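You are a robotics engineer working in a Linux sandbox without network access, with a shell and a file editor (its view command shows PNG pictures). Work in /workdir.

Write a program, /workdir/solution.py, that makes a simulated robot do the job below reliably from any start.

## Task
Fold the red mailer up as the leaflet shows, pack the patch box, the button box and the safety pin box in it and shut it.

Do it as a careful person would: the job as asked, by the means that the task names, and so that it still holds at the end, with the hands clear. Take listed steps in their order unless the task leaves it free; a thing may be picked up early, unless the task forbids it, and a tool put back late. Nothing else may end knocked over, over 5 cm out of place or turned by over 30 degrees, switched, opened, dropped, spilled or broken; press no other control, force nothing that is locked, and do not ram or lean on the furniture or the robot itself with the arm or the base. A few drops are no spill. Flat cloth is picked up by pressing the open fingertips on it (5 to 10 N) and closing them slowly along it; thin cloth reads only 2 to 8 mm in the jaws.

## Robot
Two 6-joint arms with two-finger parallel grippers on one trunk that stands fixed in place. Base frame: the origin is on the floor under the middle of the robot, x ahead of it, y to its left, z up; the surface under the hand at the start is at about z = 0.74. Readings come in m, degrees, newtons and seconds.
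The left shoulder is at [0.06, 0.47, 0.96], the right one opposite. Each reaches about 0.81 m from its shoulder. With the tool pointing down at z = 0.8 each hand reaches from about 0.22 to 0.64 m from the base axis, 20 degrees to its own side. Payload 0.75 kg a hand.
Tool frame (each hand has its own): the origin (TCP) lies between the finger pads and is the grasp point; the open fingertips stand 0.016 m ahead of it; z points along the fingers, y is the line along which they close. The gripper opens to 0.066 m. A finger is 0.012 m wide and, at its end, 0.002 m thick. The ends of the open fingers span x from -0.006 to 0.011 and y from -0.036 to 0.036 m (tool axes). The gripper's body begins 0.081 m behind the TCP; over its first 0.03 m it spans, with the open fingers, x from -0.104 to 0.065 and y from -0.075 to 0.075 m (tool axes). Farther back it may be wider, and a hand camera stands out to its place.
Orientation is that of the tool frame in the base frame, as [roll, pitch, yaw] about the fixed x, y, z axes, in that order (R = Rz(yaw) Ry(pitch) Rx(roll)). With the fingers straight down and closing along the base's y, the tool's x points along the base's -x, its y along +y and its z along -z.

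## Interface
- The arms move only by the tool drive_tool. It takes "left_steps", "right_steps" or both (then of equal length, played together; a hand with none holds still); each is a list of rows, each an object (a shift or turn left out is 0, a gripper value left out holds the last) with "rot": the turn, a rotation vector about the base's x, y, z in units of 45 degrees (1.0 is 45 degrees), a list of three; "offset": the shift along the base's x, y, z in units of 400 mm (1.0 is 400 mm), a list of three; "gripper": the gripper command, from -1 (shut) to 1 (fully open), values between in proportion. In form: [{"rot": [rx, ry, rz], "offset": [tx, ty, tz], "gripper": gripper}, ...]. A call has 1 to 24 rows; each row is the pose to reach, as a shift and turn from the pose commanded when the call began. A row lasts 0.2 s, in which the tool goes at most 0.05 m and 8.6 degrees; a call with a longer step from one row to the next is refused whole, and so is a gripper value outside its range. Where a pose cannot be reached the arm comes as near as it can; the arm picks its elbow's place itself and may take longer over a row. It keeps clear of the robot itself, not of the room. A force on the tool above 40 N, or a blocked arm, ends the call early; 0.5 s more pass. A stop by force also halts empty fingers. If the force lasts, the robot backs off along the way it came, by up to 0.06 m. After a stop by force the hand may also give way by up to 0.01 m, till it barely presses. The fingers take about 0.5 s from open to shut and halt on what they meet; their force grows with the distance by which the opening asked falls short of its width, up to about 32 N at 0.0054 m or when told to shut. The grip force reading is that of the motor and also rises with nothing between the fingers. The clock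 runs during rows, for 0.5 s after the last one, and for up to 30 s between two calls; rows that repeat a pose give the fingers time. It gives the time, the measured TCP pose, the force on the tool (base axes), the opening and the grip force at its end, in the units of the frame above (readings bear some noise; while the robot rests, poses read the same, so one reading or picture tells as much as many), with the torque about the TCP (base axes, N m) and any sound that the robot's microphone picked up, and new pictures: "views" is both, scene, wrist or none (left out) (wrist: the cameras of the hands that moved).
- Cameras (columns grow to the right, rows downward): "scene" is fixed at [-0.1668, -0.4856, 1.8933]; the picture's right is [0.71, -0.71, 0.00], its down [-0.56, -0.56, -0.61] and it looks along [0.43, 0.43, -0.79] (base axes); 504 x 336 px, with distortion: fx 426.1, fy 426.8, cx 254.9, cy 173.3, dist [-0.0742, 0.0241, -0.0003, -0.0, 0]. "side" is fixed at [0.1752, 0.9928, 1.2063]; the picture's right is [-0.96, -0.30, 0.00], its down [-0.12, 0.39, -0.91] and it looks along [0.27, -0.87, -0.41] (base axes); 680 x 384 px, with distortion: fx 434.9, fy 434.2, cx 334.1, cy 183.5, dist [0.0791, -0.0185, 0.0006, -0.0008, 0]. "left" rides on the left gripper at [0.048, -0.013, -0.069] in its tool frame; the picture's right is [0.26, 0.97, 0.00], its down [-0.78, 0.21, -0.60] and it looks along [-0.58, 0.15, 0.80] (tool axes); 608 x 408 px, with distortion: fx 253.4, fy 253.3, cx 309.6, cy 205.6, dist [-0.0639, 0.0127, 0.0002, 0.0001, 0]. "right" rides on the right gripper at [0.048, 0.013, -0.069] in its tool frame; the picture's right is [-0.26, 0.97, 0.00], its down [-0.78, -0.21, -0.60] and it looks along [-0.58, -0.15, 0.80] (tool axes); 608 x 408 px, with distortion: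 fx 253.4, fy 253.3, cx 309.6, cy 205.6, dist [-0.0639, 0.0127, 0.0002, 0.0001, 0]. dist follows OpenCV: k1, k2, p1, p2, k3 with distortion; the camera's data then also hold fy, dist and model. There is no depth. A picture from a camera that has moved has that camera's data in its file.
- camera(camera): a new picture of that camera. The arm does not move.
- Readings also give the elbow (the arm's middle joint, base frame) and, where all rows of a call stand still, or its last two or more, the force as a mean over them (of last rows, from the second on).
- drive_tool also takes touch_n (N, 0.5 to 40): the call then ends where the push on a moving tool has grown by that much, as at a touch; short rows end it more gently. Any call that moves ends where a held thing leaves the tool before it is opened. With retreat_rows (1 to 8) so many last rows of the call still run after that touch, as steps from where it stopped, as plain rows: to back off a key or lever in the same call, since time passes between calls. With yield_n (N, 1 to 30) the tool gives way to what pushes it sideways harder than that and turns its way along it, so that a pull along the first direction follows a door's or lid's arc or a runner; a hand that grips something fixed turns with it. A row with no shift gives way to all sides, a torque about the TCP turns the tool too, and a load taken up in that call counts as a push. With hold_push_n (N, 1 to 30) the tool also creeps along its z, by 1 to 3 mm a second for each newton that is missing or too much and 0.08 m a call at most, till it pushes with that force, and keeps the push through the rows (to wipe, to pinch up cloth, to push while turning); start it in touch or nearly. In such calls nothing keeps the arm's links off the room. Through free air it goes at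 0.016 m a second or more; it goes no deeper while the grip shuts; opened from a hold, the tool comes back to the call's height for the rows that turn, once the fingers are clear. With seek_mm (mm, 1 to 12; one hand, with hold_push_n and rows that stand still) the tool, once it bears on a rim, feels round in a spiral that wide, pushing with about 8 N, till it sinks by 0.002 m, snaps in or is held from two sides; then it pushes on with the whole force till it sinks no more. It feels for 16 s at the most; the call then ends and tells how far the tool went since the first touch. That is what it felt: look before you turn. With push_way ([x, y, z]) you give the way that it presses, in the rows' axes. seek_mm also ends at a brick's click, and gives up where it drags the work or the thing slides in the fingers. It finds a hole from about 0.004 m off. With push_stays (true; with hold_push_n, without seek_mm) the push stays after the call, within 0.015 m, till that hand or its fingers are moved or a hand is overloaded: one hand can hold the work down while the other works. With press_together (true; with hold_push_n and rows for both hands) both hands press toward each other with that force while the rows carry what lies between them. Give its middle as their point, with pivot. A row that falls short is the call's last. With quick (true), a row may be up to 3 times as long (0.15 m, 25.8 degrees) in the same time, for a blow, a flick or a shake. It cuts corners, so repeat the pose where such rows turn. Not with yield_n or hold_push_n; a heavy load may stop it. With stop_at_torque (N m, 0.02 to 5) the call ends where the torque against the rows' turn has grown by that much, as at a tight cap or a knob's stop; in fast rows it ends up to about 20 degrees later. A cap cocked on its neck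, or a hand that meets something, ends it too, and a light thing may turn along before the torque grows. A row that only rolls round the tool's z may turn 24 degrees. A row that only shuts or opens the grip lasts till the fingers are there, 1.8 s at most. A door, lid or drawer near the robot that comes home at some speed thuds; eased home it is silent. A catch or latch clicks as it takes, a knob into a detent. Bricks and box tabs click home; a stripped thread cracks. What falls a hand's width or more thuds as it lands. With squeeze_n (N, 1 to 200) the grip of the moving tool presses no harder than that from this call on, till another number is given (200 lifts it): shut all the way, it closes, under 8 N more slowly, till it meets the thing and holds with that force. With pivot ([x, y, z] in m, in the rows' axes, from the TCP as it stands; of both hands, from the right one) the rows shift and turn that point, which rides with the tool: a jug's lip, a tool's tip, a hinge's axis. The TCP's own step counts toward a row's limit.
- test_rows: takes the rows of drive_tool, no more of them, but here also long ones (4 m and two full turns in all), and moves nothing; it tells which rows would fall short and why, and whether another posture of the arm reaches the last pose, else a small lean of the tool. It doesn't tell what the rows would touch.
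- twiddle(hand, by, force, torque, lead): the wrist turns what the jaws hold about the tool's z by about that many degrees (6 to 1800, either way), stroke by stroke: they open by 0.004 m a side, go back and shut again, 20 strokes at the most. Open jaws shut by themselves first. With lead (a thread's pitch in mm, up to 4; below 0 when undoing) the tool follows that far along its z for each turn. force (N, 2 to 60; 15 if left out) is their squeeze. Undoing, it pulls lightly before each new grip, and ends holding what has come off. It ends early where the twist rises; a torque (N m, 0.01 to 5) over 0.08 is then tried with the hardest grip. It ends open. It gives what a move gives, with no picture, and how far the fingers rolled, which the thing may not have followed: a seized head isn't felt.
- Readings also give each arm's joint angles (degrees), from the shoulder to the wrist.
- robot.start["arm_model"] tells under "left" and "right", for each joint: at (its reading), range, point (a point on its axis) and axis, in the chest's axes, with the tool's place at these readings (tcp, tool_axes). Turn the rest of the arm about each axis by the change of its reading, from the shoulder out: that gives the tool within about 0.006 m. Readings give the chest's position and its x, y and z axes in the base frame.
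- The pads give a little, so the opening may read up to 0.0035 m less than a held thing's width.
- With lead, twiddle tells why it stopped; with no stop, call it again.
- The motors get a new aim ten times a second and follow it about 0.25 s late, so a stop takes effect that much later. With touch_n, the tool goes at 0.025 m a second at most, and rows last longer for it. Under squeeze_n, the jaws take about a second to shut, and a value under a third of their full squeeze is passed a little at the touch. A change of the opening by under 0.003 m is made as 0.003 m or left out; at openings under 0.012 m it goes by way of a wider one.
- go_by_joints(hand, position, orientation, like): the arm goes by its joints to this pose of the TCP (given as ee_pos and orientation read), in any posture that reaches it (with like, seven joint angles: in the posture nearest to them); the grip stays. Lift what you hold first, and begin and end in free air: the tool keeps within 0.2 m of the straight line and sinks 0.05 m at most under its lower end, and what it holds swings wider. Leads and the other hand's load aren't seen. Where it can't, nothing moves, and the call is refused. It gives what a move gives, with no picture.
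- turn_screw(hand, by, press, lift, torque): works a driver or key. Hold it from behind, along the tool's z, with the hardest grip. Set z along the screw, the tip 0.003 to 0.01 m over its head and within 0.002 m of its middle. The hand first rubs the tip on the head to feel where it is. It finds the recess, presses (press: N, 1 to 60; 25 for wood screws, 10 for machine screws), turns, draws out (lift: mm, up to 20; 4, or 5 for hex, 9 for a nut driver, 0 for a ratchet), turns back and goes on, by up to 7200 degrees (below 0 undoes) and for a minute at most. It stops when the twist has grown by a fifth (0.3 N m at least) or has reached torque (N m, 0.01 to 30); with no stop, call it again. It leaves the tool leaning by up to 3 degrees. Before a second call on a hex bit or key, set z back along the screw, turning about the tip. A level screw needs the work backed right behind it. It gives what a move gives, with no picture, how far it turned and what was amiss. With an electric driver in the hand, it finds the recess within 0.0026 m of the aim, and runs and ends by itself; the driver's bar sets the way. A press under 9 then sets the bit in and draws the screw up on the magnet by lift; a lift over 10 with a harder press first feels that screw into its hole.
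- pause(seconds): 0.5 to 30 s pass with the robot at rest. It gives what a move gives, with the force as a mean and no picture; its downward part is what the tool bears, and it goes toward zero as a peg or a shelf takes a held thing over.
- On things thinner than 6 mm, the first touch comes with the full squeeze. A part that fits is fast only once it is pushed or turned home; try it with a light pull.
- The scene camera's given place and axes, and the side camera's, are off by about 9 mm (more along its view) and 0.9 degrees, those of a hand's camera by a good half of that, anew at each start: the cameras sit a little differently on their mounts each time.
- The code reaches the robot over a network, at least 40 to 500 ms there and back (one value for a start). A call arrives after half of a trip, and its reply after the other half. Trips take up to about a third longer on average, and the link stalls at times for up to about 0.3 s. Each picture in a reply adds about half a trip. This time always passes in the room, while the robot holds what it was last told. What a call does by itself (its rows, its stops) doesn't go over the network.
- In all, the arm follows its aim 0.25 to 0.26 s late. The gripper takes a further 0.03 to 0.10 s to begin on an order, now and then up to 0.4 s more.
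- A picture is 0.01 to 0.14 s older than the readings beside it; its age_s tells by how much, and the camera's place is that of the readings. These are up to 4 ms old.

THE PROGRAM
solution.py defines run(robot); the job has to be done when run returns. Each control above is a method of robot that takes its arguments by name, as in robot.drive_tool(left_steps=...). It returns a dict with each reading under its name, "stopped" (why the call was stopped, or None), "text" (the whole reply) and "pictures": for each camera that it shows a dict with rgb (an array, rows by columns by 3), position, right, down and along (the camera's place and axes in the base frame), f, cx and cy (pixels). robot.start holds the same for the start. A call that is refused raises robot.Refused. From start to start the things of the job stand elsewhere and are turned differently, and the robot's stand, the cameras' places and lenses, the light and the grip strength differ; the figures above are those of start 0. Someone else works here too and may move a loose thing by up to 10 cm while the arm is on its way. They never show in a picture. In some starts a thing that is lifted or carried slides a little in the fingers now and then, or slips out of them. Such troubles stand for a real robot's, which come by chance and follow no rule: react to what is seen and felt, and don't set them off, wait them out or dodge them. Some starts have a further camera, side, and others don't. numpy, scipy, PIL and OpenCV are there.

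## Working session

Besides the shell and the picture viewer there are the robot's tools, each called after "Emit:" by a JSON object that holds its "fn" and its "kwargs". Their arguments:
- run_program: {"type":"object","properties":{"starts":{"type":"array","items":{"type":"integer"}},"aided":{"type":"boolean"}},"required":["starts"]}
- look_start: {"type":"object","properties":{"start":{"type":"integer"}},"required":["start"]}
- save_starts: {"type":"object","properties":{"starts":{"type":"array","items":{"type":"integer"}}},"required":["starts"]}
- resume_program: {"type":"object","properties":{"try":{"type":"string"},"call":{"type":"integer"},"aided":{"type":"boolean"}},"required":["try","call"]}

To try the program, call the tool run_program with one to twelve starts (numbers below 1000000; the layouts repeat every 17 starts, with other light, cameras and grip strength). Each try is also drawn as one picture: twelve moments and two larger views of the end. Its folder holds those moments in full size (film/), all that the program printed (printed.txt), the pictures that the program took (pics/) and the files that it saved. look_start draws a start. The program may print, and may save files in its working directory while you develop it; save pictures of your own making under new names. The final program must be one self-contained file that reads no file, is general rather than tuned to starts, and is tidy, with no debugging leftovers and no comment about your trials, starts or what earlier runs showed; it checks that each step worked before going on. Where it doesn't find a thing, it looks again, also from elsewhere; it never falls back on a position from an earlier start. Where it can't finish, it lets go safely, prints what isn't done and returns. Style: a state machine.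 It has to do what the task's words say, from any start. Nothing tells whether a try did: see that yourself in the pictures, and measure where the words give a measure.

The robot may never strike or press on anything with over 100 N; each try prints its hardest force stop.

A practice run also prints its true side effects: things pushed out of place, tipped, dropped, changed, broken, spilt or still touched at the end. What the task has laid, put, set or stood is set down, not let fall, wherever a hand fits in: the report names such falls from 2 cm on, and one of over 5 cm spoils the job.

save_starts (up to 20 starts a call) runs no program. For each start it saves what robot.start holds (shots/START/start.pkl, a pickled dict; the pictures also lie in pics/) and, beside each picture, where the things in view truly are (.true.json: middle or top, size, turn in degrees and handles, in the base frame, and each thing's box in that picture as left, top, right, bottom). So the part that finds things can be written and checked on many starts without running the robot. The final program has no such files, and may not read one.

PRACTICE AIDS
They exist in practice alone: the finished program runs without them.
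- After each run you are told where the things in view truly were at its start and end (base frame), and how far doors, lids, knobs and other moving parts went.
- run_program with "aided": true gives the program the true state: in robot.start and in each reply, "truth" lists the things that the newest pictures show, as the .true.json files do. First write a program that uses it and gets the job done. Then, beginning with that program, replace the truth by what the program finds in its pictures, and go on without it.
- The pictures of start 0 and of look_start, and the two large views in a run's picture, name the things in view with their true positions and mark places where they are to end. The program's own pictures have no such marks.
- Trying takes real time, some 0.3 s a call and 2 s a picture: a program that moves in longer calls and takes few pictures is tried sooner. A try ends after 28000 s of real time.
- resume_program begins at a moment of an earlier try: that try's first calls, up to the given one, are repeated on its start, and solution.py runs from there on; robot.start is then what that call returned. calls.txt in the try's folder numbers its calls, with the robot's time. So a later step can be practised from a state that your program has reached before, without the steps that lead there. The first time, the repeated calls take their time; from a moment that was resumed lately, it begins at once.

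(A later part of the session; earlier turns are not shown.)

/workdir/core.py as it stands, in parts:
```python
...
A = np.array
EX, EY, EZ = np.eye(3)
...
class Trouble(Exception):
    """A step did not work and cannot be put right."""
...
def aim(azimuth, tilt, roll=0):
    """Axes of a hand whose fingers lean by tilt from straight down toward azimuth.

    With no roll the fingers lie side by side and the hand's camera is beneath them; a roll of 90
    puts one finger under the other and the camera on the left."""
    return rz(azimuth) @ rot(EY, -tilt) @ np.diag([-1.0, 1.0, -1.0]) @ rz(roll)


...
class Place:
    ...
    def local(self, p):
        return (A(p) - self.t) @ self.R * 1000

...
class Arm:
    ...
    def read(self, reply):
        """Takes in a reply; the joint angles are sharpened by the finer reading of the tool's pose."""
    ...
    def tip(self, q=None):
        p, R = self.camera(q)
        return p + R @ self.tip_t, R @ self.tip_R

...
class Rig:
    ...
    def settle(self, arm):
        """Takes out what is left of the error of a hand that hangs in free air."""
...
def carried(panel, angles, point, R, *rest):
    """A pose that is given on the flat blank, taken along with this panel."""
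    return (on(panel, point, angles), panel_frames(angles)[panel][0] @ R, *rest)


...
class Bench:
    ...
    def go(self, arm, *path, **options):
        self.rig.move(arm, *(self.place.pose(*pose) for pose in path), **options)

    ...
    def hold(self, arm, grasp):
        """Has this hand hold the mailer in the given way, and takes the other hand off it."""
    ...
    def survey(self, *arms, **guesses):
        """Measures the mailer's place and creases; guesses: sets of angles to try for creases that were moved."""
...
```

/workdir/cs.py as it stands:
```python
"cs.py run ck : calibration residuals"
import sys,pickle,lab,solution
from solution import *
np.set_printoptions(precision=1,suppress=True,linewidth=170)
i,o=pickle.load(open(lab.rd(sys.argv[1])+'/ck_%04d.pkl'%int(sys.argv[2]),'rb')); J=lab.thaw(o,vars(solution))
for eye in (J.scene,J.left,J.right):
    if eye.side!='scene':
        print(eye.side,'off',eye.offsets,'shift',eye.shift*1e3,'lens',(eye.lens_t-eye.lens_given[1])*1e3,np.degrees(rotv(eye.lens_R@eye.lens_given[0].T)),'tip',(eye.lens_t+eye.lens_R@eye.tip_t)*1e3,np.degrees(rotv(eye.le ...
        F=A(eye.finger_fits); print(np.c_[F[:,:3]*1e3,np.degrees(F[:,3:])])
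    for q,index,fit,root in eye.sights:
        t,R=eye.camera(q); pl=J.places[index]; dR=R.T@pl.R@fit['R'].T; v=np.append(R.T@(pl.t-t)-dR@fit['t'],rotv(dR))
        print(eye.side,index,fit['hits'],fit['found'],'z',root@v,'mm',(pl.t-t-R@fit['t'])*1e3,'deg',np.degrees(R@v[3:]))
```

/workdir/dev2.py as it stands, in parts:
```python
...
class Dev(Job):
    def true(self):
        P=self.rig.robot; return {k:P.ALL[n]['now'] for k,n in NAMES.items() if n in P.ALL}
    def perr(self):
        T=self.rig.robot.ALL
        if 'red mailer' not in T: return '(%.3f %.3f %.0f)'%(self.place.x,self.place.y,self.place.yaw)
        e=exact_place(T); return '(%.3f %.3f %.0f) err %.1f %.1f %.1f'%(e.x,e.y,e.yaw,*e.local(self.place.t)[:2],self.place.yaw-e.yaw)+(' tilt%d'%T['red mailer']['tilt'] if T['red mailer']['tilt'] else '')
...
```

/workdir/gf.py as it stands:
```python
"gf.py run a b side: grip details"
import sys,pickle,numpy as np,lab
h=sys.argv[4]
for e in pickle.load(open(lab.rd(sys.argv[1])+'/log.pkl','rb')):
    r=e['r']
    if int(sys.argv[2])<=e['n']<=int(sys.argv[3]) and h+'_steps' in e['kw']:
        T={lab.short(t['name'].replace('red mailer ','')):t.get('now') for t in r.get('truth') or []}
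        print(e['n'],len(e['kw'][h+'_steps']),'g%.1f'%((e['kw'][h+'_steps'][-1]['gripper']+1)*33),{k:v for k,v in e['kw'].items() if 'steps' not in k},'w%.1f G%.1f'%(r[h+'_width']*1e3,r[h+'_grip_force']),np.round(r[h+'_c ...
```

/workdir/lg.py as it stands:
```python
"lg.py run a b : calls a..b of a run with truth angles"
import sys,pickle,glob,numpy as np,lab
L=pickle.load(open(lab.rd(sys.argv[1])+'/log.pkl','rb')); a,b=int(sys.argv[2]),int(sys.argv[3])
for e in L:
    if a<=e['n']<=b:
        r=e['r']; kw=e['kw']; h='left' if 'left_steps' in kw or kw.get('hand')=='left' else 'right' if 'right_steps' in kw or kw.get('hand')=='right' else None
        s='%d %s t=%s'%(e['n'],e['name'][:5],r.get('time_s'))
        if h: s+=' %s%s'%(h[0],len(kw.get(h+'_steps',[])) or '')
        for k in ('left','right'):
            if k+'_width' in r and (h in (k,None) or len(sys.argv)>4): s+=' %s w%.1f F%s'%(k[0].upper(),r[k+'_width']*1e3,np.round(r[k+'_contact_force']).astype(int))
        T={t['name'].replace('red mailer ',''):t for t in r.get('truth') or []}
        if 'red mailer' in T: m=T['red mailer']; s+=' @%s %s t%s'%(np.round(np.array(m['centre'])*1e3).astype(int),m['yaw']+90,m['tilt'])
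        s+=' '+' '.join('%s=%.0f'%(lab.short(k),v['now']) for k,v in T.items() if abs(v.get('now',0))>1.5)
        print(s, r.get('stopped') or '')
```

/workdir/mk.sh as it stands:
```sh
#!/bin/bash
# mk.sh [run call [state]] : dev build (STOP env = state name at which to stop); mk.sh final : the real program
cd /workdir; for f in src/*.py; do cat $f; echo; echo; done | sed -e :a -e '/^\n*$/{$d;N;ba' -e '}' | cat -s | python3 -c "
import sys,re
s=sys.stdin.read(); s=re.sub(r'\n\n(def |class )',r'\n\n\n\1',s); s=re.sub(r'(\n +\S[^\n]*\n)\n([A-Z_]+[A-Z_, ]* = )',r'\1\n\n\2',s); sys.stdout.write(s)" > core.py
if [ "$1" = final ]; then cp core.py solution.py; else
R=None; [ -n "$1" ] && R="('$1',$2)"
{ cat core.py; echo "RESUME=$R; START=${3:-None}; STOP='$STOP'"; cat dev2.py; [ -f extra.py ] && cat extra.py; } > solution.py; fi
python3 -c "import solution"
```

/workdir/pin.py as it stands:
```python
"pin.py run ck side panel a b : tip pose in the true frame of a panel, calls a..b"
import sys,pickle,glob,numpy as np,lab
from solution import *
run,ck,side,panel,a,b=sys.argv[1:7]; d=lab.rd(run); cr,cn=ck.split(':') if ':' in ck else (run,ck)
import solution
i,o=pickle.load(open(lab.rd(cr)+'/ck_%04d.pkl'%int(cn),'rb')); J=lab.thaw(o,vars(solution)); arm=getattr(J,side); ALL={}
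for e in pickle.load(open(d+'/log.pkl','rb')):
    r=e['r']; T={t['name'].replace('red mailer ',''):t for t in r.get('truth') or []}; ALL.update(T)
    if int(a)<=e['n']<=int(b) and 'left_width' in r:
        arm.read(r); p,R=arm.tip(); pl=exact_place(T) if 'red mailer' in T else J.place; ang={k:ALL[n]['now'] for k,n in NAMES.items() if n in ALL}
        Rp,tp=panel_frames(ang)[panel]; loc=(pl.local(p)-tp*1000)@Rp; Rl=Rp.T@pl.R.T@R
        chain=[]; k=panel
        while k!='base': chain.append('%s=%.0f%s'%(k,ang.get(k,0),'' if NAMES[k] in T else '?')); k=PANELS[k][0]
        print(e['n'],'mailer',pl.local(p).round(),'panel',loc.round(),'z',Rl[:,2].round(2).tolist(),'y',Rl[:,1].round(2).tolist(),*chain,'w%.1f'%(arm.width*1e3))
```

```bash
cd /workdir; export OMP_NUM_THREADS=1 OPENBLAS_NUM_THREADS=1; ./mk.sh; python3 cs.py 63.1 218 | cut -c1-170; for s in 0 2 5 9 11 13 1; do grep sights runs/063_start$s/out.txt | tail -1; done; python3 lg.py 63.1 822 833; sed -n '/^8[23][0-9]/p' runs/063_start1/calls.txt | head -0; ls runs/063_start1/film
```

```text
scene 0 355 356 z [ 0.  -0.1 -0.   0.2 -0.1 -0.5] mm [ 0.  -0.1 -0. ] deg [-0.   0.1  0. ]
scene 0 354 355 z [ 0.  -0.1 -0.1  0.1 -0.1 -0.6] mm [ 0.  -0.1  0. ] deg [-0.   0.1  0. ]
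scene 1 345 346 z [-0.   0.1  0.1 -0.   0.1  0.4] mm [-0.   0.1  0. ] deg [ 0. -0. -0.]
scene 1 345 346 z [-0.   0.1  0.1 -0.1  0.   0.4] mm [-0.   0.1  0. ] deg [ 0. -0. -0.]
left off [-0.9 -0.4  0.3  4.7 -2.7  0.8] shift [ 0.   3.3 -0.3] lens [-4.7  1.1  2.2] [ 0.6 -0.1 -0. ] tip [ 2.9  0.3 16.1] [ 0.2 -0.1  0.1]
[[  2.3 -15.6  91.4  -0.1   0.2   0.3]
 [  2.3 -15.7  91.5  -0.2   0.2   0.3]
 [  2.3 -15.7  91.5  -0.1   0.3   0.3]
 [  2.3 -15.6  91.5  -0.2   0.2   0.3]
 [  2.3 -15.7  91.5  -0.2   0.3   0.3]
 [  2.3 -15.6  91.4  -0.2   0.3   0.3]
 [  2.3 -15.6  91.4  -0.2   0.2   0.3]
 [  2.3 -15.6  91.5  -0.2   0.3   0.3]
 [  2.3 -15.6  91.5  -0.3   0.3   0.3]]
left 0 241 243 z [ 1.  -0.2 -0.   0.5 -1.3  0.2] mm [-0.3  0.5 -0.2] deg [-0.1  0.  -0.1]
left 0 206 207 z [ 2.  -1.9  0.8  0.1 -0.9  1.6] mm [-0.5  0.8 -1.2] deg [ 0.1 -0.1 -0.1]
left 0 212 214 z [-1.5  0.8 -0.   0.9  0.2 -0.4] mm [ 0.  -0.7  0.2] deg [-0.   0.1  0. ]
left 0 207 211 z [-0.4 -2.7  0.1 -0.7  0.8 -1.7] mm [-0.4  0.6 -0.7] deg [-0.1  0.1  0.1]
left 0 160 166 z [ 0.   0.3  0.1  0.1 -0.3  2.2] mm [-0.1  0.1  0.4] deg [-0.1  0.1 -0.1]
left 0 211 212 z [-0.6  0.6  0.1 -0.5  0.2  1. ] mm [-0.3 -0.3 -0. ] deg [-0.  -0.1 -0. ]
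left 0 141 150 z [ 0.3 -1.3  0.7  0.4 -0.3  2.3] mm [-0.4 -0.3 -1.1] deg [ 0.1 -0.  -0.2]
left 1 218 222 z [ 0.8  1.2 -1.   0.4 -0.3 -1.6] mm [0.2 0.2 0.8] deg [-0.1  0.1  0. ]
left 1 206 210 z [ 0.2  0.8 -0.  -0.3 -0.1 -1.3] mm [ 0.4 -0.   0.3] deg [-0.1  0.   0. ]
left 1 205 210 z [ 0.   0.8  0.   0.2  0.5 -2. ] mm [ 0.3 -0.2  0.6] deg [-0.1  0.1  0.1]
left 1 216 220 z [-1.2  0.7  0.2 -0.9  0.7 -0.9] mm [ 0.2 -0.5  0.6] deg [-0.1 -0.   0.1]
right off [-0.2  0.2 -0.3  0.4 -1.7  2.8] shift [-0.3 -3.  -0.5] lens [-5.4 -1.6  0.7] [-0.2 -0.1  0. ] tip [ 3.4  0.2 16. ] [-0.1 -0.1 -0.1]
[[ -0.8 -17.7  92.3  -0.1  -0.   -0.1]
 [ -0.8 -17.7  92.3  -0.1  -0.   -0.1]
 [ -0.8 -17.7  92.3  -0.    0.   -0.1]
 [ -0.9 -17.8  92.3  -0.1  -0.   -0.1]
 [ -0.8 -17.7  92.1   0.   -0.   -0.1]
 [ -0.8 -17.7  92.2  -0.   -0.   -0.1]
 [ -0.8 -17.7  92.1   0.    0.   -0.1]
 [ -0.8 -17.7  92.1  -0.    0.   -0.1]
 [ -0.8 -17.7  92.1   0.1   0.1  -0.1]
 [ -0.9 -17.7  92.2  -0.    0.1  -0.1]
 [ -0.8 -17.7  92.1   0.    0.   -0.1]
 [ -0.8 -17.7  92.1  -0.   -0.   -0.1]]
right 0 277 278 z [ 0.2 -0.   0.4 -0.3  0.2 -0.2] mm [ 0.   0.3 -0.3] deg [ 0. -0.  0.]
right 0 256 258 z [-0.2 -0.6  0.8 -0.3  0.3 -1. ] mm [ 0.2  0.1 -0.7] deg [-0.  -0.1  0.1]
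right 0 292 294 z [-0.7 -0.1  0.8  0.2  0.4  0.2] mm [ 0.1 -0.  -0.3] deg [0. 0. 0.]
right 0 239 243 z [-0.1 -1.2 -0.4  0.2  1.1 -0.1] mm [-0.2 -0.3 -0.6] deg [ 0.  -0.   0.1]
right 0 157 158 z [-0.4 -0.2 -0.9  1.  -0.1 -0.4] mm [ 0.4 -0.1 -0. ] deg [-0.  -0.1  0. ]
right 1 278 287 z [ 1.  -0.2 -0.  -0.5 -0.4  0.4] mm [-0.2  0.4 -0. ] deg [ 0. -0. -0.]
right 1 250 254 z [ 0.2 -0.7  0.5 -0.3 -0.1  0.7] mm [ 0.1 -0.  -0.3] deg [ 0.1  0.  -0. ]
right 1 215 216 z [ 0.4  0.4 -0.1 -0.4 -0.2  0.1] mm [0.1 0.2 0.2] deg [ 0. -0. -0.]
right 1 227 230 z [ 0.6  0.1  0.3 -0.7 -0.4 -0. ] mm [0.  0.4 0.1] deg [ 0. -0. -0.]
right 1 89 91 z [ 0.   0.4  0.4  0.1  0.3 -0.1] mm [ 0.2 -0.3 -0.1] deg [0. 0. 0.]
right 1 217 218 z [ 0.6  1.  -1.4  0.8  0.5  0.9] mm [-0.1 -0.4  0.8] deg [-0.1  0.  -0. ]
right 1 143 143 z [-0.6  0.5  0.   0.   0.6 -0.5] mm [-0.  -0.7 -0.7] deg [-0.  -0.2  0.1]
right 1 199 202 z [-0.5  1.  -0.5  0.   0.2  0.3] mm [0.1 0.1 0.6] deg [-0.  0.  0.]
   sights [4, 11, 14] fingers [10, 12] miss 0.42 (0.440 0.170 29) err 1.7 -0.3 -0.1 [ 0.3  0.  -0.1 -0.6 -0.8  0.3] [-0.9 -0.2  0.1  2.5 -0.3  1.3]
   sights [4, 12, 14] fingers [12, 13] miss 0.55 (0.427 0.159 26) err 5.9 -2.6 -0.0 [ 0.4 -0.1  0.4 -1.5 -2.3  0. ] [ 0.1  0.1 -0.3 -0.3 -1.3 -3.5]
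   sights [4, 12, 13] fingers [12, 13] miss 0.52 (0.439 0.160 29) err 0.3 -0.1 -0.5 [ 0.9 -0.  -0.  -1.9 -1.2  1.1] [-1.5 -0.2 -0.2  3.7  1.8  1.2]
   sights [4, 12, 13] fingers [12, 13] miss 0.47 (0.430 0.176 31) err 1.0 -1.9 -0.5 [ 0.5  0.   0.  -0.6 -1.3 -1.3] [-0.4 -0.1  0.1  0.7  0.3 -1.4]
   sights [4, 12, 14] fingers [12, 13] miss 0.47 (0.444 0.167 29) err -2.4 2.3 0.1 [-0.6  0.2 -0.4  1.3  1.9 -3. ] [ 0.8  0.1 -0.2 -1.4 -0.   3.3]
   sights [4, 12, 12] fingers [11, 13] miss 0.56 (0.443 0.153 28) err 0.5 5.5 0.6 [-0.3  0.1 -0.2 -0.9  1.8  1. ] [ 0.2 -0.  -0.6  1.7 -0.9  3.3]
   sights [4, 11, 13] fingers [9, 12] miss 0.71 (0.426 0.188 33) err 4.5 -6.2 0.1 [-0.9 -0.4  0.3  4.7 -2.7  0.8] [-0.2  0.2 -0.3  0.4 -1.7  2.8]
822 go_by t=1449.8 r R w65.8 F[0 0 0] @[379   9 741] 2.0 t0 rt=89 rw=90 ro=90 ri=90 rfe=90 rbe=90 lw=92 lid=-4 lt=90 front=90 tf=59 
823 drive t=1451.7 r6 R w65.8 F[-3 -2  1] @[379   9 741] 2.0 t0 rt=89 rw=90 ro=90 ri=90 rfe=90 rbe=90 front=90 lid=-4 back=91 tf=59 lw=92 
824 drive t=1452.9 r3 R w65.8 F[-3 -2  1] @[379   9 741] 2.0 t0 rt=89 rw=90 ro=90 ri=90 rfe=90 rbe=90 front=90 lid=-4 back=91 tf=59 lw=92 
825 drive t=1454.8 r6 R w65.8 F[ 1  2 16] @[379   9 741] 2.0 t0 rt=89 ro=90 ri=90 rfe=90 rw=90 rbe=90 front=90 lid=-4 back=91 lw=92 tf=59 
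826 drive t=1458.5 l15 L w65.8 F[-5  5 -1] @[379   9 741] 2.0 t0 rt=89 ro=90 ri=90 rfe=90 rw=90 tf=59 rbe=90 front=90 lid=-4 back=91 lw=92 
827 drive t=1463.2 l20 L w49.8 F[ 3 -5  4] @[379   9 741] 2.0 t0 rt=89 rw=90 tf=94 ro=90 ri=90 rfe=90 lid=29 rbe=90 lw=92 lt=90 front=90 
828 drive t=1467.8 l20 L w65.8 F[-4  5  8] @[373  10 741] 2.0 t0 rt=89 rw=90 ro=90 ri=90 rfe=90 lid=86 tf=57 rbe=90 front=91 lt=90 lw=92 
829 pause t=1476.5 L w65.8 F[-3  5  6] R w65.8 F[0 0 1] @[373   9 741] 2.0 t0 rt=89 rw=90 ro=90 ri=90 rfe=90 lid=86 tf=57 rbe=90 front=91 lt=90 lw=92 
830 drive t=1478.2 l5 L w66.0 F[ 0  0 -1] @[373  10 741] 2.0 t0 rt=89 rw=90 ro=90 ri=90 rfe=90 tf=57 lid=72 rbe=90 front=91 lw=92 lt=90 
831 drive t=1480.0 l6 L w66.0 F[ 0 -1 -2] @[373  10 741] 2.0 t0 rt=89 rw=90 ro=90 ri=90 rfe=90 rbe=90 tf=57 lid=54 front=91 back=91 lw=92 
832 go_by t=1481.6 l L w66.0 F[ 3 -2  0] @[373  10 741] 2.0 t0 rt=89 rw=90 ro=90 ri=90 rfe=90 rbe=90 lid=54 front=91 back=91 tf=57 lw=92 
833 pause t=1482.8 L w66.0 F[ 3 -2  0] R w65.8 F[ 0 -1  1] @[373  10 741] 2.0 t0 rt=89 rw=90 ro=90 ri=90 rfe=90 rbe=90 lid=54 front=91 back=91 tf=57 lw=92 
00_0s.png
01_208s.png
02_455s.png
03_796s.png
04_1012s.png
05_1186s.png
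06_1395s.png
07_1491s.png
08_1531s.png
09_1551s.png
10_1601s.png
11_1650s.png
```

```bash
cd /workdir; for d in runs/061_* runs/063_*; do echo -n "$d: "; awk '/#7 lift|#9 lift/{p=1; printf " | "; next} /#8 fold|#10 fold/{p=0} p&&/width/{printf "%s ",$3}' $d/out.txt; echo; done; python3 lg.py 63.1 259 268 | cut -c1-150;  python3 lg.py 63.1 287 296 | cut -c1-150; python3 lg.py 63.1 347 356| cut -c1-150; python3 gf.py 63.1 259 268 left; python3 pin.py 63.1 255 left base 259 268; python3 pin.py 63.1 333 left base 347 356
```

```text
runs/061_start0: 
runs/061_start13: 
runs/061_start16:  | 59.7 59.2  | 58.7 52.0  | 58.5 58.5 
runs/061_start2:  | 60.8 60.0  | 61.2 60.8 
runs/061_start3:  | 60.1 60.1  | 61.1 60.5 
runs/061_start7:  | 60.6 60.0  | 61.5 60.6 
runs/063_start0:  | 62.0 60.9  | 61.8 60.7 
runs/063_start1:  | 62.5 61.0  | 59.0 51.0  | 62.2 51.0  | 61.2 52.2  | 60.7 60.5 
runs/063_start11:  | 59.2 59.2  | 61.6 60.8 
runs/063_start13:  | 60.8 60.2  | 59.6 59.4 
runs/063_start14: 
runs/063_start2:  | 58.8 58.8  | 60.8 60.8 
runs/063_start5:  | 60.6 60.0  | 59.8 59.5 
runs/063_start9:  | 59.7 59.5  | 61.7 60.7 
259 camer t=None @[422 187 742] 34.0 t0 rbe=-10 lid=12 back=86 
260 drive t=425.6 l7 L w64.0 F[-2  0  2] @[422 187 742] 34.0 t0 rbe=-10 back=86 lid=12 
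261 drive t=426.8 l3 L w64.0 F[-2  3  2] @[422 187 742] 34.0 t0 rbe=-10 back=86 lid=12 
262 drive t=428.5 l5 L w64.0 F[ 2 -2 19] @[422 187 742] 34.0 t0 rbe=-10 back=86 lid=12 
263 drive t=430.3 l6 L w59.0 F[ 1 -4 18] @[422 187 742] 34.0 t0 rbe=-10 back=86 lid=12 
264 drive t=433.8 l14 L w51.2 F[-2 -1  8] @[421 187 742] 34.0 t0 rbe=-10 back=83 lid=12 
265 pause t=441.5 L w51.0 F[-1  1  8] R w66.0 F[ 1  2 22] @[421 187 742] 34.0 t0 rbe=-10 back=83 lid=12 
266 drive t=443.2 l5 L w51.7 F[ 3 -4  0] @[421 187 742] 34.0 t0 rbe=-10 back=83 lid=12 
267 drive t=445.0 l6 L w65.8 F[ 1  0 -3] @[422 187 742] 34.0 t0 rbe=-10 back=83 lid=12 
268 drive t=446.7 l5 L w65.8 F[ 3 -4 -2] @[422 187 742] 34.0 t0 rbe=-10 lid=12 back=83 
287 drive t=473.4 l3 L w65.8 F[-1  1  1] @[422 188 742] 34.0 t0 rbe=-10 back=83 lid=12 
288 drive t=474.7 l3 L w65.8 F[ 0  0 -3] @[422 188 742] 34.0 t0 rbe=-10 back=83 lid=12 
289 drive t=475.9 l3 L w65.8 F[ 2 -3 -3] @[422 188 742] 34.0 t0 rbe=-10 back=83 lid=12 
290 drive t=477.6 l5 L w65.5 F[-1 -2 17] @[422 188 742] 34.0 t0 rbe=-10 back=83 lid=12 
291 drive t=479.4 l6 L w62.2 F[-3  2 14] @[422 188 742] 34.0 t0 rbe=-10 back=83 lid=12 
292 drive t=482.9 l14 L w51.5 F[-2  2  7] @[422 188 742] 34.0 t0 rbe=-10 back=82 lid=12 
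293 pause t=490.7 L w51.0 F[-1  2  9] R w66.0 F[ 5  6 18] @[422 188 742] 34.0 t0 rbe=-10 back=82 lid=12 
294 drive t=492.5 l5 L w52.0 F[ 5 -3 -1] @[422 188 742] 34.0 t0 rbe=-10 back=82 lid=12 
295 drive t=494.4 l6 L w66.0 F[ 0  0 -2] @[423 188 742] 34.0 t0 rbe=-10 back=82 lid=12 
296 drive t=496.1 l5 L w66.0 F[ 3 -2 -1] @[423 188 742] 34.0 t0 rbe=-10 lid=12 back=82 
347 drive t=577.8 l3 L w66.0 F[ 1 -1 -3] @[423 188 742] 34.0 t0 front=6 rbe=-10 back=82 lid=12 
348 drive t=579.0 l3 L w66.0 F[ 0 -1  2] @[423 188 742] 34.0 t0 front=6 rbe=-10 back=82 lid=12 
349 drive t=580.3 l3 L w66.0 F[-2  3  1] @[423 188 742] 34.0 t0 front=6 rbe=-10 back=82 lid=12 
350 drive t=581.9 l5 L w66.0 F[ 1  0 20] @[423 188 742] 34.0 t0 front=6 rbe=-10 back=82 
351 drive t=583.8 l6 L w60.7 F[ 0  0 18] @[423 188 742] 34.0 t0 front=6 rbe=-10 back=82 
352 drive t=587.2 l14 L w60.5 F[-5  3 11] @[423 188 742] 34.0 t0 front=39 rbe=-10 back=82 lid=12 
353 pause t=594.9 L w60.5 F[-4  3 16] R w66.0 F[ 3  3 22] @[423 188 742] 34.0 t0 front=40 rbe=-10 back=82 lid=12 
354 drive t=597.0 l5 L w53.7 F[-2 -3  2] @[423 188 742] 34.0 t0 front=23 rbe=-10 back=82 lid=12 
355 drive t=598.9 l6 L w65.5 F[ 0  1 -2] @[423 188 742] 34.0 t0 front=20 rbe=-10 back=82 lid=12 
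356 drive t=600.5 l5 L w65.5 F[ 3 -3 -1] @[423 188 742] 34.0 t0 front=20 rbe=-10 lid=12 back=82 
260 7 g66.0 {} w64.0 G0.0 [-2.  0.  2.] z7.1 front=0.1 back=85.8 lo=0.5
261 3 g66.0 {} w64.0 G0.1 [-2.  3.  2.] z6.0 front=0.1 back=85.8 lo=0.5
262 5 g66.0 {} w64.0 G0.2 [ 2. -2. 19.] z0.8 front=0.0 back=85.8 lo=0.5
263 6 g52.0 {'squeeze_n': 12} w59.0 G9.5 [ 1. -4. 18.] z0.7 front=0.0 back=85.8 lo=0.5
264 14 g52.0 {} w51.2 G0.1 [-2. -1.  8.] z10.6 front=0.0 back=83.0 lo=0.4
266 5 g52.0 {} w51.7 G0.1 [ 3. -4.  0.] z5.8 front=0.0 back=82.8 lo=0.4
267 6 g66.0 {} w65.8 G0.0 [ 1. -0. -3.] z37.3 front=0.0 back=82.8 lo=0.4
268 5 g66.0 {'squeeze_n': 200} w65.8 G0.1 [ 3. -4. -2.] z71.6 front=0.0 back=82.8 lo=0.4
260 mailer [-89.  -5.   8.] panel [-89.  -5.   8.] z [0.03, 0.0, -1.0] y [1.0, 0.0, 0.03] w64.0
261 mailer [-90.  -7.   7.] panel [-90.  -7.   7.] z [0.03, -0.0, -1.0] y [1.0, -0.0, 0.03] w64.0
262 mailer [-91.  -7.   1.] panel [-91.  -7.   1.] z [0.03, -0.0, -1.0] y [1.0, -0.0, 0.03] w64.0
263 mailer [-88.  -6.   1.] panel [-88.  -6.   1.] z [0.03, -0.0, -1.0] y [1.0, -0.02, 0.03] w59.0
264 mailer [-82.  -7.  17.] panel [-82.  -7.  17.] z [-0.53, -0.0, -0.85] y [0.85, -0.01, -0.53] w51.2
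265 mailer [-82.  -7.  17.] panel [-82.  -7.  17.] z [-0.53, 0.0, -0.85] y [0.85, -0.01, -0.53] w51.0
266 mailer [-85.  -4.   9.] panel [-85.  -4.   9.] z [-0.26, 0.01, -0.97] y [0.97, -0.01, -0.26] w51.7
267 mailer [-79.  -6.  41.] panel [-79.  -6.  41.] z [-0.26, -0.0, -0.97] y [0.97, 0.0, -0.26] w65.8
268 mailer [-90.  -7.  72.] panel [-90.  -7.  72.] z [0.04, -0.0, -1.0] y [1.0, -0.0, 0.04] w65.8
347 mailer [-91.  -8.   9.] panel [-91.  -8.   9.] z [0.03, -0.0, -1.0] y [1.0, -0.01, 0.03] w66.0
348 mailer [-88.  -6.   8.] panel [-88.  -6.   8.] z [0.03, 0.0, -1.0] y [1.0, -0.0, 0.03] w66.0
349 mailer [-89.  -7.   8.] panel [-89.  -7.   8.] z [0.03, -0.0, -1.0] y [1.0, 0.0, 0.03] w66.0
350 mailer [-90.  -6.   1.] panel [-90.  -6.   1.] z [0.04, -0.0, -1.0] y [1.0, 0.0, 0.04] w66.0
351 mailer [-87.  -6.   1.] panel [-87.  -6.   1.] z [0.03, -0.0, -1.0] y [1.0, -0.01, 0.03] w60.7
352 mailer [-81.  -7.  20.] panel [-81.  -7.  20.] z [-0.53, 0.0, -0.85] y [0.85, -0.0, -0.53] w60.5
353 mailer [-81.  -7.  20.] panel [-81.  -7.  20.] z [-0.53, 0.0, -0.85] y [0.85, -0.01, -0.53] w60.5
354 mailer [-89.  -6.  12.] panel [-89.  -6.  12.] z [-0.26, 0.0, -0.97] y [0.97, -0.01, -0.26] w53.7
355 mailer [-79.  -6.  41.] panel [-79.  -6.  41.] z [-0.26, 0.0, -0.97] y [0.97, -0.0, -0.26] w65.5
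356 mailer [-90.  -5.  72.] panel [-90.  -5.  72.] z [0.03, 0.01, -1.0] y [1.0, 0.0, 0.03] w65.5
```

```bash
cd /workdir; cat extra.py 2>/dev/null; cat ed.py; for s in 0 2 5 9 11 13; do n=$(grep '#9 lift' runs/063_start$s/out.txt | head -1 | sed 's/\[\([0-9]*\)\].*/\1/'); python3 gf.py 63.$s $((n+4)) $((n+16)) left | grep -A1 "'squeeze_n': 12"; done; python3 gf.py 63.1 287 355 left | grep -A1 "'squeeze_n': 12"
```

```text
def sub(f,a,b,n=1):
    f=__import__('glob').glob('/workdir/src/'+f+'*.py')[0] if '.' not in f else f
    s=open(f).read(); assert s.count(a)>=1,(f,a); assert n==0 or s.count(a)==1,('ambiguous',f,a); open(f,'w').write(s.replace(a,b))
267 6 g52.0 {'squeeze_n': 12} w61.8 G9.8 [-6.  3. 16.] z2.3 front=0.0 back=84.2 lo=0.3
268 14 g52.0 {} w60.7 G9.8 [-6.  2. 13.] z20.0 front=33.6 back=83.8 lo=0.3
296 6 g52.0 {'squeeze_n': 12} w60.8 G10.5 [-4.  1. 15.] z2.5 front=0.1 back=83.6 lo=0.3
297 14 g52.0 {} w60.8 G9.8 [-6.  3. 15.] z23.0 front=34.0 back=83.6 lo=0.3
260 6 g52.0 {'squeeze_n': 12} w59.8 G12.0 [-8.  5. 18.] z2.8 front=0.0 back=81.7 lo=0.3
261 14 g52.0 {} w59.5 G12.4 [-6.  4. 16.] z23.0 front=33.7 back=81.0 lo=0.3
284 6 g52.0 {'squeeze_n': 12} w61.7 G9.3 [-5.  3. 16.] z2.0 front=0.0 back=84.6 lo=0.1
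285 14 g52.0 {} w60.7 G9.2 [-4.  2. 17.] z20.5 front=34.1 back=84.0 lo=0.1
260 6 g52.0 {'squeeze_n': 12} w61.6 G9.8 [-2.  1. 10.] z2.4 front=0.1 back=83.8 lo=0.2
261 14 g52.0 {} w60.8 G10.9 [-4.  2. 12.] z14.4 front=33.8 back=83.7 lo=0.2
276 6 g52.0 {'squeeze_n': 12} w59.6 G9.9 [-3.  0. 15.] z2.3 front=0.0 back=84.5 lo=0.1
277 14 g52.0 {} w59.4 G10.7 [-5.  3. 14.] z18.1 front=33.9 back=84.1 lo=0.1
291 6 g52.0 {'squeeze_n': 12} w62.2 G9.8 [-3.  2. 14.] z0.6 front=0.0 back=82.7 lo=0.3
292 14 g52.0 {} w51.5 G0.0 [-2.  2.  7.] z10.1 front=0.0 back=82.3 lo=0.2
--
321 6 g52.0 {'squeeze_n': 12} w61.2 G9.7 [ 2. -2. 13.] z0.9 front=0.0 back=81.9 lo=0.1
322 14 g52.0 {} w50.5 G0.1 [-2.  2.  8.] z10.4 front=5.7 back=81.9 lo=0.1
--
351 6 g52.0 {'squeeze_n': 12} w60.7 G9.9 [-0.  0. 18.] z0.9 front=5.8 back=81.6 lo=0.0
352 14 g52.0 {} w60.5 G9.5 [-5.  3. 11.] z13.2 front=39.1 back=81.6 lo=0.0
```

```bash
cd /workdir; cat > extra.py <<'EOF'
def _lev(self):
    arm=self.left; self.hold(self.right,on_flat_wall); P=self.rig.robot
    n=A([-1.,0,0]); edge=(-123.5,0); panel='front'
    def trial(press,squeeze,drive,tilt=1.9,angle=12,dy=0):
        R,z=aim(360,tilt,90),2.05
        def at(gap,up=0,bend=0,force=0,grip=66,d=0):
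            return carried(panel,{panel:bend},A([edge[0],dy,z+up])+n*(gap-33),R,grip,-EZ*force-n*d)
        self.go(arm,at(3,40)); self.go(arm,at(3,20),at(3,5),step=0.015); self.rig.settle(arm)
        self.go(arm,at(3),at(3,force=press),step=0.005)
        self.go(arm,*[at(0.5,force=press,grip=52,d=drive)]*4,squeeze_n=squeeze)
        w0,g0=arm.width,arm.squeeze; p0=self.place.local(arm.tip()[0])
        self.go(arm,at(0.5,0,angle,press,52,drive),turn=3)
        print('trial',press,squeeze,drive,tilt,dy,'w%.1f G%.1f'%(w0*1e3,g0),p0,'-> w%.1f G%.1f front=%.1f'%(arm.width*1e3,arm.squeeze,self.true()['front']),self.place.local(arm.tip()[0]),self.perr())
        self.go(arm,at(0.5,0,0,press/2,52)); self.go(arm,at(3,0,0,2),at(3,4),at(3,40)); self.go(arm,at(3,40),squeeze_n=200)
    self.go(arm,((-90,0,72),aim(360,1.9,90),66)); self.survey(arm)
    for rep in range(3):
        for a in ((12,12,0),(12,12,8),(12,16,8),(12,18,0),(8,12,8),(12,12,0,3.2),(12,12,0,1.9,12,2),(12,12,0,1.9,12,-2)): trial(*a)
    raise Trouble('dev stop')
Dev.lift_front_edge=_lev
Dev.finish=lambda s:None
EOF
./mk.sh 63.1 255; echo ok
```

```text
ok
```

Emit:
{"fn": "resume_program", "kwargs": {"try": "063_start1", "call": 255, "aided": true}}

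```text
start 1: the program ran to its end; ended at 811 s after 253 calls; force stops 0; side effects: kit box right roll is still touched; kit box right inner is still touched; picture: runs/064_start1/film.png
truly, at the start (base frame, m): red mailer middle [0.37, 0.355, 0.741], turned -79.0 degrees; patch box middle [0.386, -0.039, 0.748], turned -107.0 degrees; red mailer inside top [0.374, 0.356, 0.743], turned -79.0 degrees; button box middle [0.296, -0.005, 0.748], turned -90.0 degrees; safety pin box middle [0.494, 0.028, 0.748], turned -81.0 degrees; red mailer front wall middle [0.277, 0.337, 0.741], turned to 0.0 degrees (shut 90.0, open 0.0); red mailer right inner wall middle [0.411, 0.145, 0.741], turned to 0.0 degrees (shut 90.0, open 0.0); red mailer right outer wall middle [0.396, 0.222, 0.741], turned to -0.0 degrees (shut 90.0, open 0.0); red mailer right front ear middle [0.301, 0.218, 0.741], turned to -0.0 degrees (shut 90.0, open 0.0); red mailer back wall middle [0.464, 0.373, 0.741], turned to -0.0 degrees (shut 90.0, open 0.0); red mailer right wall top middle [0.404, 0.183, 0.741], turned to 0.0 degrees (shut 90.0, open 0.0); red mailer right back ear middle [0.486, 0.254, 0.741], turned to 0.0 degrees (shut 90.0, open 0.0); red mailer left front ear middle [0.255, 0.456, 0.741], turned to -0.0 degrees (shut 90.0, open 0.0); red mailer left outer wall middle [0.344, 0.487, 0.741], turned to -0.0 degrees (shut 90.0, open 0.0); red mailer left back ear middle [0.439, 0.492, 0.741], turned to 0.0 degrees (shut 90.0, open 0.0); red mailer left wall top middle [0.337, 0.527, 0.741], turned to 0.0 degrees (shut 90.0, open 0.0)
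truly, at the end (base frame, m): red mailer middle [0.429, 0.191, 0.742], turned -58.0 degrees; patch box middle [0.532, -0.198, 0.748], turned 0.0 degrees; red mailer inside top [0.433, 0.193, 0.743], turned -58.0 degrees; button box middle [0.501, -0.272, 0.748], turned 0.0 degrees; safety pin box middle [0.275, -0.269, 0.748], turned -90.0 degrees; red mailer right inner wall middle [0.542, 0.009, 0.741], turned to 0.2 degrees (shut 90.0, open 0.0); red mailer right wall top middle [0.522, 0.042, 0.741], turned to -0.2 degrees (shut 90.0, open 0.0); red mailer front wall middle [0.349, 0.141, 0.742], turned to 0.0 degrees (shut 90.0, open 0.0); red mailer right outer wall middle [0.501, 0.076, 0.742], turned to -0.0 degrees (shut 90.0, open 0.0); red mailer right front ear middle [0.414, 0.038, 0.742], turned to 0.7 degrees (shut 90.0, open 0.0); red mailer right back ear middle [0.55, 0.123, 0.776], turned to -9.9 degrees (shut 90.0, open 0.0); red mailer left front ear middle [0.285, 0.244, 0.742], turned to 0.5 degrees (shut 90.0, open 0.0); red mailer right lid wing middle [0.54, 0.125, 0.871], turned to 0.6 degrees (shut 90.0, open 0.0); red mailer back wall middle [0.483, 0.224, 0.778], turned to 84.6 degrees (shut 90.0, open 0.0); red mailer lid middle [0.48, 0.222, 0.871], turned to 11.8 degrees (shut 90.0, open 0.0); red mailer left outer wall middle [0.358, 0.305, 0.742], turned to 0.0 degrees (shut 90.0, open 0.0)
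truly, parts that move: red mailer front wall turns from 90 (shut) to 0 (open) degrees: 0 at the start, 0 to 12 on the way, 0 at the end; red mailer right inner wall turns from 90 (shut) to 0 (open) degrees: 0 at the start, 0 to 0.2 on the way, 0.2 at the end; red mailer right outer wall turns from 90 (shut) to 0 (open) degrees: -0 at the start, -1.8 to 0.7 on the way, -0 at the end; red mailer right front ear turns from 90 (shut) to 0 (open) degrees: -0 at the start, -0 to 0.8 on the way, 0.7 at the end; red mailer back wall turns from 90 (shut) to 0 (open) degrees: -0 at the start, -0 to 85.8 on the way, 84.6 at the end; red mailer right wall top turns from 90 (shut) to 0 (open) degrees: 0 at the start, -0.2 to 1.1 on the way, -0.2 at the end; red mailer right back ear turns from 90 (shut) to 0 (open) degrees: 0 at the start, -22.8 to 0.7 on the way, -9.9 at the end; red mailer left front ear turns from 90 (shut) to 0 (open) degrees: -0 at the start, -0 to 0.6 on the way, 0.5 at the end
```

```bash
cd /workdir; grep trial runs/064_start1/out.txt | sort -s -k2,6 | cut -c1-170
```

```text
trial 12 12 0 1.9 -2 w56.5 G9.6 [-88.9  -0.4   1.3] -> w52.0 G0.1 front=0.0 [-87.6  -0.8   6.9] (0.428 0.190 32) err -3.5 -5.8 1.7
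trial 12 12 0 1.9 -2 w56.5 G9.4 [-88.3   0.1   1.1] -> w52.5 G0.4 front=0.0 [-86.4  -0.5   7.1] (0.429 0.190 32) err -4.2 -5.4 1.8
trial 12 12 0 1.9 -2 w55.0 G9.6 [-87.9   0.7   1.3] -> w52.0 G0.0 front=0.0 [-87.1   0.2   6.9] (0.430 0.191 32) err -5.0 -5.3 2.1
trial 12 12 0 1.9 0 w57.5 G9.6 [-92.5   0.3   1.4] -> w50.8 G0.2 front=0.0 [-90.3   0.2   7. ] (0.422 0.187 34) err 3.6 -6.7 -0.1
trial 12 12 0 1.9 0 w55.5 G9.7 [-88.3   1.2   1.2] -> w52.5 G0.0 front=0.0 [-86.6   0.5   7. ] (0.428 0.190 32) err -3.1 -5.8 1.6
trial 12 12 0 1.9 0 w53.0 G7.3 [-88.1   2.4   1.4] -> w51.0 G0.9 front=0.0 [-86.8   2.1   6.8] (0.428 0.190 32) err -3.4 -5.6 1.6
trial 12 12 0 1.9 2 w54.0 G6.2 [-87.2   2.9   1.5] -> w52.0 G0.2 front=0.0 [-86.2   2.4   7. ] (0.428 0.190 32) err -3.5 -5.8 1.7
trial 12 12 0 1.9 2 w51.5 G2.5 [-88.1   3.8   1.6] -> w51.0 G0.2 front=0.0 [-87.8   3.4   6.8] (0.429 0.190 32) err -4.2 -5.4 1.8
trial 12 12 0 1.9 2 w52.7 G1.7 [-86.8   4.8   1.4] -> w52.2 G0.1 front=0.0 [-86.3   4.5   6.9] (0.430 0.191 32) err -5.0 -5.3 2.1
trial 12 12 0 3.2 0 w51.2 G0.1 [-91.7   2.5   0.8] -> w50.8 G0.1 front=0.0 [-91.4   2.1   6.4] (0.428 0.190 32) err -3.4 -5.6 1.6
trial 12 12 0 3.2 0 w53.0 G1.9 [-92.6   0.9   0.9] -> w51.7 G0.1 front=0.0 [-91.7   1.    6.6] (0.429 0.190 32) err -4.2 -5.4 1.8
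trial 12 12 0 3.2 0 w52.0 G0.0 [-92.9   1.5   0.9] -> w51.7 G0.0 front=0.0 [-92.8   1.3   6.4] (0.430 0.191 32) err -5.0 -5.3 2.1
trial 12 12 8 1.9 0 w60.0 G10.1 [-89.8   1.1   1.3] -> w59.0 G9.7 front=11.6 [-87.5   1.6   8. ] (0.425 0.189 33) err 0.3 -6.4 0.9
trial 12 12 8 1.9 0 w54.8 G8.7 [-88.9   0.8   1.3] -> w51.2 G0.1 front=0.0 [-80.4   1.    6.8] (0.428 0.190 32) err -3.2 -5.7 1.7
trial 12 12 8 1.9 0 w54.2 G7.6 [-88.4   0.8   1.4] -> w51.2 G0.0 front=0.0 [-80.2   1.9   6.8] (0.429 0.191 32) err -4.3 -5.6 1.8
trial 12 16 8 1.9 0 w55.8 G13.0 [-89.6   1.7   1.2] -> w54.5 G9.4 front=11.6 [-88.1   2.    8.6] (0.426 0.190 33) err -1.5 -6.2 1.1
trial 12 16 8 1.9 0 w55.5 G13.1 [-87.2   2.3   1.2] -> w55.5 G12.3 front=12.0 [-86.4   2.4   8.6] (0.427 0.190 32) err -2.5 -5.7 1.5
trial 12 16 8 1.9 0 w53.0 G2.6 [-89.1   1.2   1.3] -> w51.5 G0.0 front=0.0 [-80.1   2.2   7. ] (0.429 0.191 32) err -4.3 -5.6 1.8
trial 12 18 0 1.9 0 w55.0 G8.4 [-89.8   0.8   1.4] -> w52.5 G0.1 front=0.0 [-89.2   0.5   7.1] (0.426 0.189 33) err -1.2 -6.1 1.2
trial 12 18 0 1.9 0 w54.2 G6.1 [-89.6   1.6   1.3] -> w52.0 G0.0 front=0.0 [-88.4   1.1   6.8] (0.427 0.190 32) err -2.2 -5.9 1.4
trial 12 18 0 1.9 0 w53.5 G6.0 [-89.    1.    1.4] -> w51.5 G0.0 front=0.0 [-88.    1.    7.1] (0.429 0.190 32) err -4.2 -5.4 1.8
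trial 8 12 8 1.9 0 w54.0 G6.8 [-87.9   2.5   1.1] -> w53.7 G6.5 front=11.8 [-86.5   2.5   8.9] (0.428 0.190 32) err -3.4 -5.6 1.6
trial 8 12 8 1.9 0 w55.0 G10.4 [-86.2   2.4   0.9] -> w51.5 G0.1 front=0.0 [-79.2   3.1   7.2] (0.430 0.191 32) err -4.9 -5.4 2.1
trial 8 12 8 1.9 0 w53.7 G5.1 [-88.2   0.9   1.3] -> w52.0 G0.0 front=0.0 [-77.1   2.6   6.7] (0.430 0.191 32) err -5.5 -5.3 2.2
```

```bash
cd /workdir; python3 - <<'EOF'
s=open('extra.py').read()
s=s.replace("def trial(press,squeeze,drive,tilt=1.9,angle=12,dy=0):","def trial(slow,drive,tilt,press=12,squeeze=12,angle=12,dy=0):")
s=s.replace("self.go(arm,at(3,40)); self.go(arm,at(3,20)","self.go(arm,at(3,70)); self.survey(arm); self.go(arm,at(3,20)")
s=s.replace("        self.go(arm,at(0.5,0,angle,press,52,drive),turn=3)","        if slow: self.go(arm,at(0.5,0,2.4,press,52,drive),turn=.4)\n        w1=arm.width\n        self.go(arm,at(0.5,0,angle,press,52,drive),turn=3)")
s=s.replace("print('trial',press,squeeze,drive,tilt,dy,'w%.1f G%.1f'%(w0*1e3,g0)","print('trial',slow,drive,tilt,'w%.1f %.1f G%.1f'%(w0*1e3,w1*1e3,g0)")
s=s.replace("((12,12,0),(12,12,8),(12,16,8),(12,18,0),(8,12,8),(12,12,0,3.2),(12,12,0,1.9,12,2),(12,12,0,1.9,12,-2))","((0,0,1.9),(1,0,1.9),(0,0,1.1),(1,0,1.1),(0,0,.4),(1,4,1.9),(1,4,1.1))")
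open('extra.py','w').write(s)
EOF
./mk.sh 63.1 255; echo ok
```

```text
ok
```

Emit:
{"fn": "resume_program", "kwargs": {"try": "063_start1", "call": 255, "aided": true}}

```text
start 1: the program ran to its end; ended at 841 s after 298 calls; force stops 0; side effects: kit box right roll is still touched; kit box right inner is still touched; picture: runs/065_start1/film.png
truly, at the start (base frame, m): red mailer middle [0.37, 0.355, 0.741], turned -79.0 degrees; patch box middle [0.386, -0.039, 0.748], turned -107.0 degrees; red mailer inside top [0.374, 0.356, 0.743], turned -79.0 degrees; button box middle [0.296, -0.005, 0.748], turned -90.0 degrees; safety pin box middle [0.494, 0.028, 0.748], turned -81.0 degrees; red mailer front wall middle [0.277, 0.337, 0.741], turned to 0.0 degrees (shut 90.0, open 0.0); red mailer right inner wall middle [0.411, 0.145, 0.741], turned to 0.0 degrees (shut 90.0, open 0.0); red mailer right outer wall middle [0.396, 0.222, 0.741], turned to -0.0 degrees (shut 90.0, open 0.0); red mailer right front ear middle [0.301, 0.218, 0.741], turned to -0.0 degrees (shut 90.0, open 0.0); red mailer back wall middle [0.464, 0.373, 0.741], turned to -0.0 degrees (shut 90.0, open 0.0); red mailer right wall top middle [0.404, 0.183, 0.741], turned to 0.0 degrees (shut 90.0, open 0.0); red mailer right back ear middle [0.486, 0.254, 0.741], turned to 0.0 degrees (shut 90.0, open 0.0); red mailer left front ear middle [0.255, 0.456, 0.741], turned to -0.0 degrees (shut 90.0, open 0.0); red mailer left outer wall middle [0.344, 0.487, 0.741], turned to -0.0 degrees (shut 90.0, open 0.0); red mailer left back ear middle [0.439, 0.492, 0.741], turned to 0.0 degrees (shut 90.0, open 0.0); red mailer left wall top middle [0.337,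 0.527, 0.741], turned to 0.0 degrees (shut 90.0, open 0.0)
truly, at the end (base frame, m): red mailer middle [0.422, 0.188, 0.742], turned -56.0 degrees; patch box middle [0.532, -0.198, 0.748], turned 0.0 degrees; red mailer inside top [0.425, 0.19, 0.743], turned -56.0 degrees; button box middle [0.501, -0.272, 0.748], turned 0.0 degrees; safety pin box middle [0.275, -0.269, 0.748], turned -90.0 degrees; red mailer right inner wall middle [0.541, 0.01, 0.741], turned to 0.1 degrees (shut 90.0, open 0.0); red mailer right wall top middle [0.519, 0.042, 0.741], turned to -0.1 degrees (shut 90.0, open 0.0); red mailer front wall middle [0.343, 0.135, 0.742], turned to 0.0 degrees (shut 90.0, open 0.0); red mailer right outer wall middle [0.497, 0.076, 0.742], turned to -0.0 degrees (shut 90.0, open 0.0); red mailer right front ear middle [0.411, 0.034, 0.742], turned to 0.7 degrees (shut 90.0, open 0.0); red mailer right back ear middle [0.545, 0.124, 0.776], turned to -9.9 degrees (shut 90.0, open 0.0); red mailer left front ear middle [0.276, 0.236, 0.742], turned to 0.5 degrees (shut 90.0, open 0.0); red mailer back wall middle [0.474, 0.222, 0.778], turned to 84.9 degrees (shut 90.0, open 0.0); red mailer right lid wing middle [0.534, 0.125, 0.871], turned to 0.6 degrees (shut 90.0, open 0.0); red mailer lid middle [0.471, 0.22, 0.871], turned to 11.8 degrees (shut 90.0, open 0.0); red mailer left outer wall middle [0.347, 0.3, 0.742], turned to -0.0 degrees (shut 90.0, open 0.0)
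truly, parts that move: red mailer front wall turns from 90 (shut) to 0 (open) degrees: 0 at the start, 0 to 12 on the way, 0 at the end; red mailer right inner wall turns from 90 (shut) to 0 (open) degrees: 0 at the start, 0 to 0.2 on the way, 0.1 at the end; red mailer right outer wall turns from 90 (shut) to 0 (open) degrees: -0 at the start, -0.2 to -0 on the way, -0 at the end; red mailer right front ear turns from 90 (shut) to 0 (open) degrees: -0 at the start, -0 to 0.8 on the way, 0.7 at the end; red mailer back wall turns from 90 (shut) to 0 (open) degrees: -0 at the start, -0 to 85.8 on the way, 84.9 at the end; red mailer right wall top turns from 90 (shut) to 0 (open) degrees: 0 at the start, -0.2 to 0 on the way, -0.1 at the end; red mailer right back ear turns from 90 (shut) to 0 (open) degrees: 0 at the start, -10 to 0 on the way, -9.9 at the end; red mailer left front ear turns from 90 (shut) to 0 (open) degrees: -0 at the start, -0 to 0.5 on the way, 0.5 at the end
```

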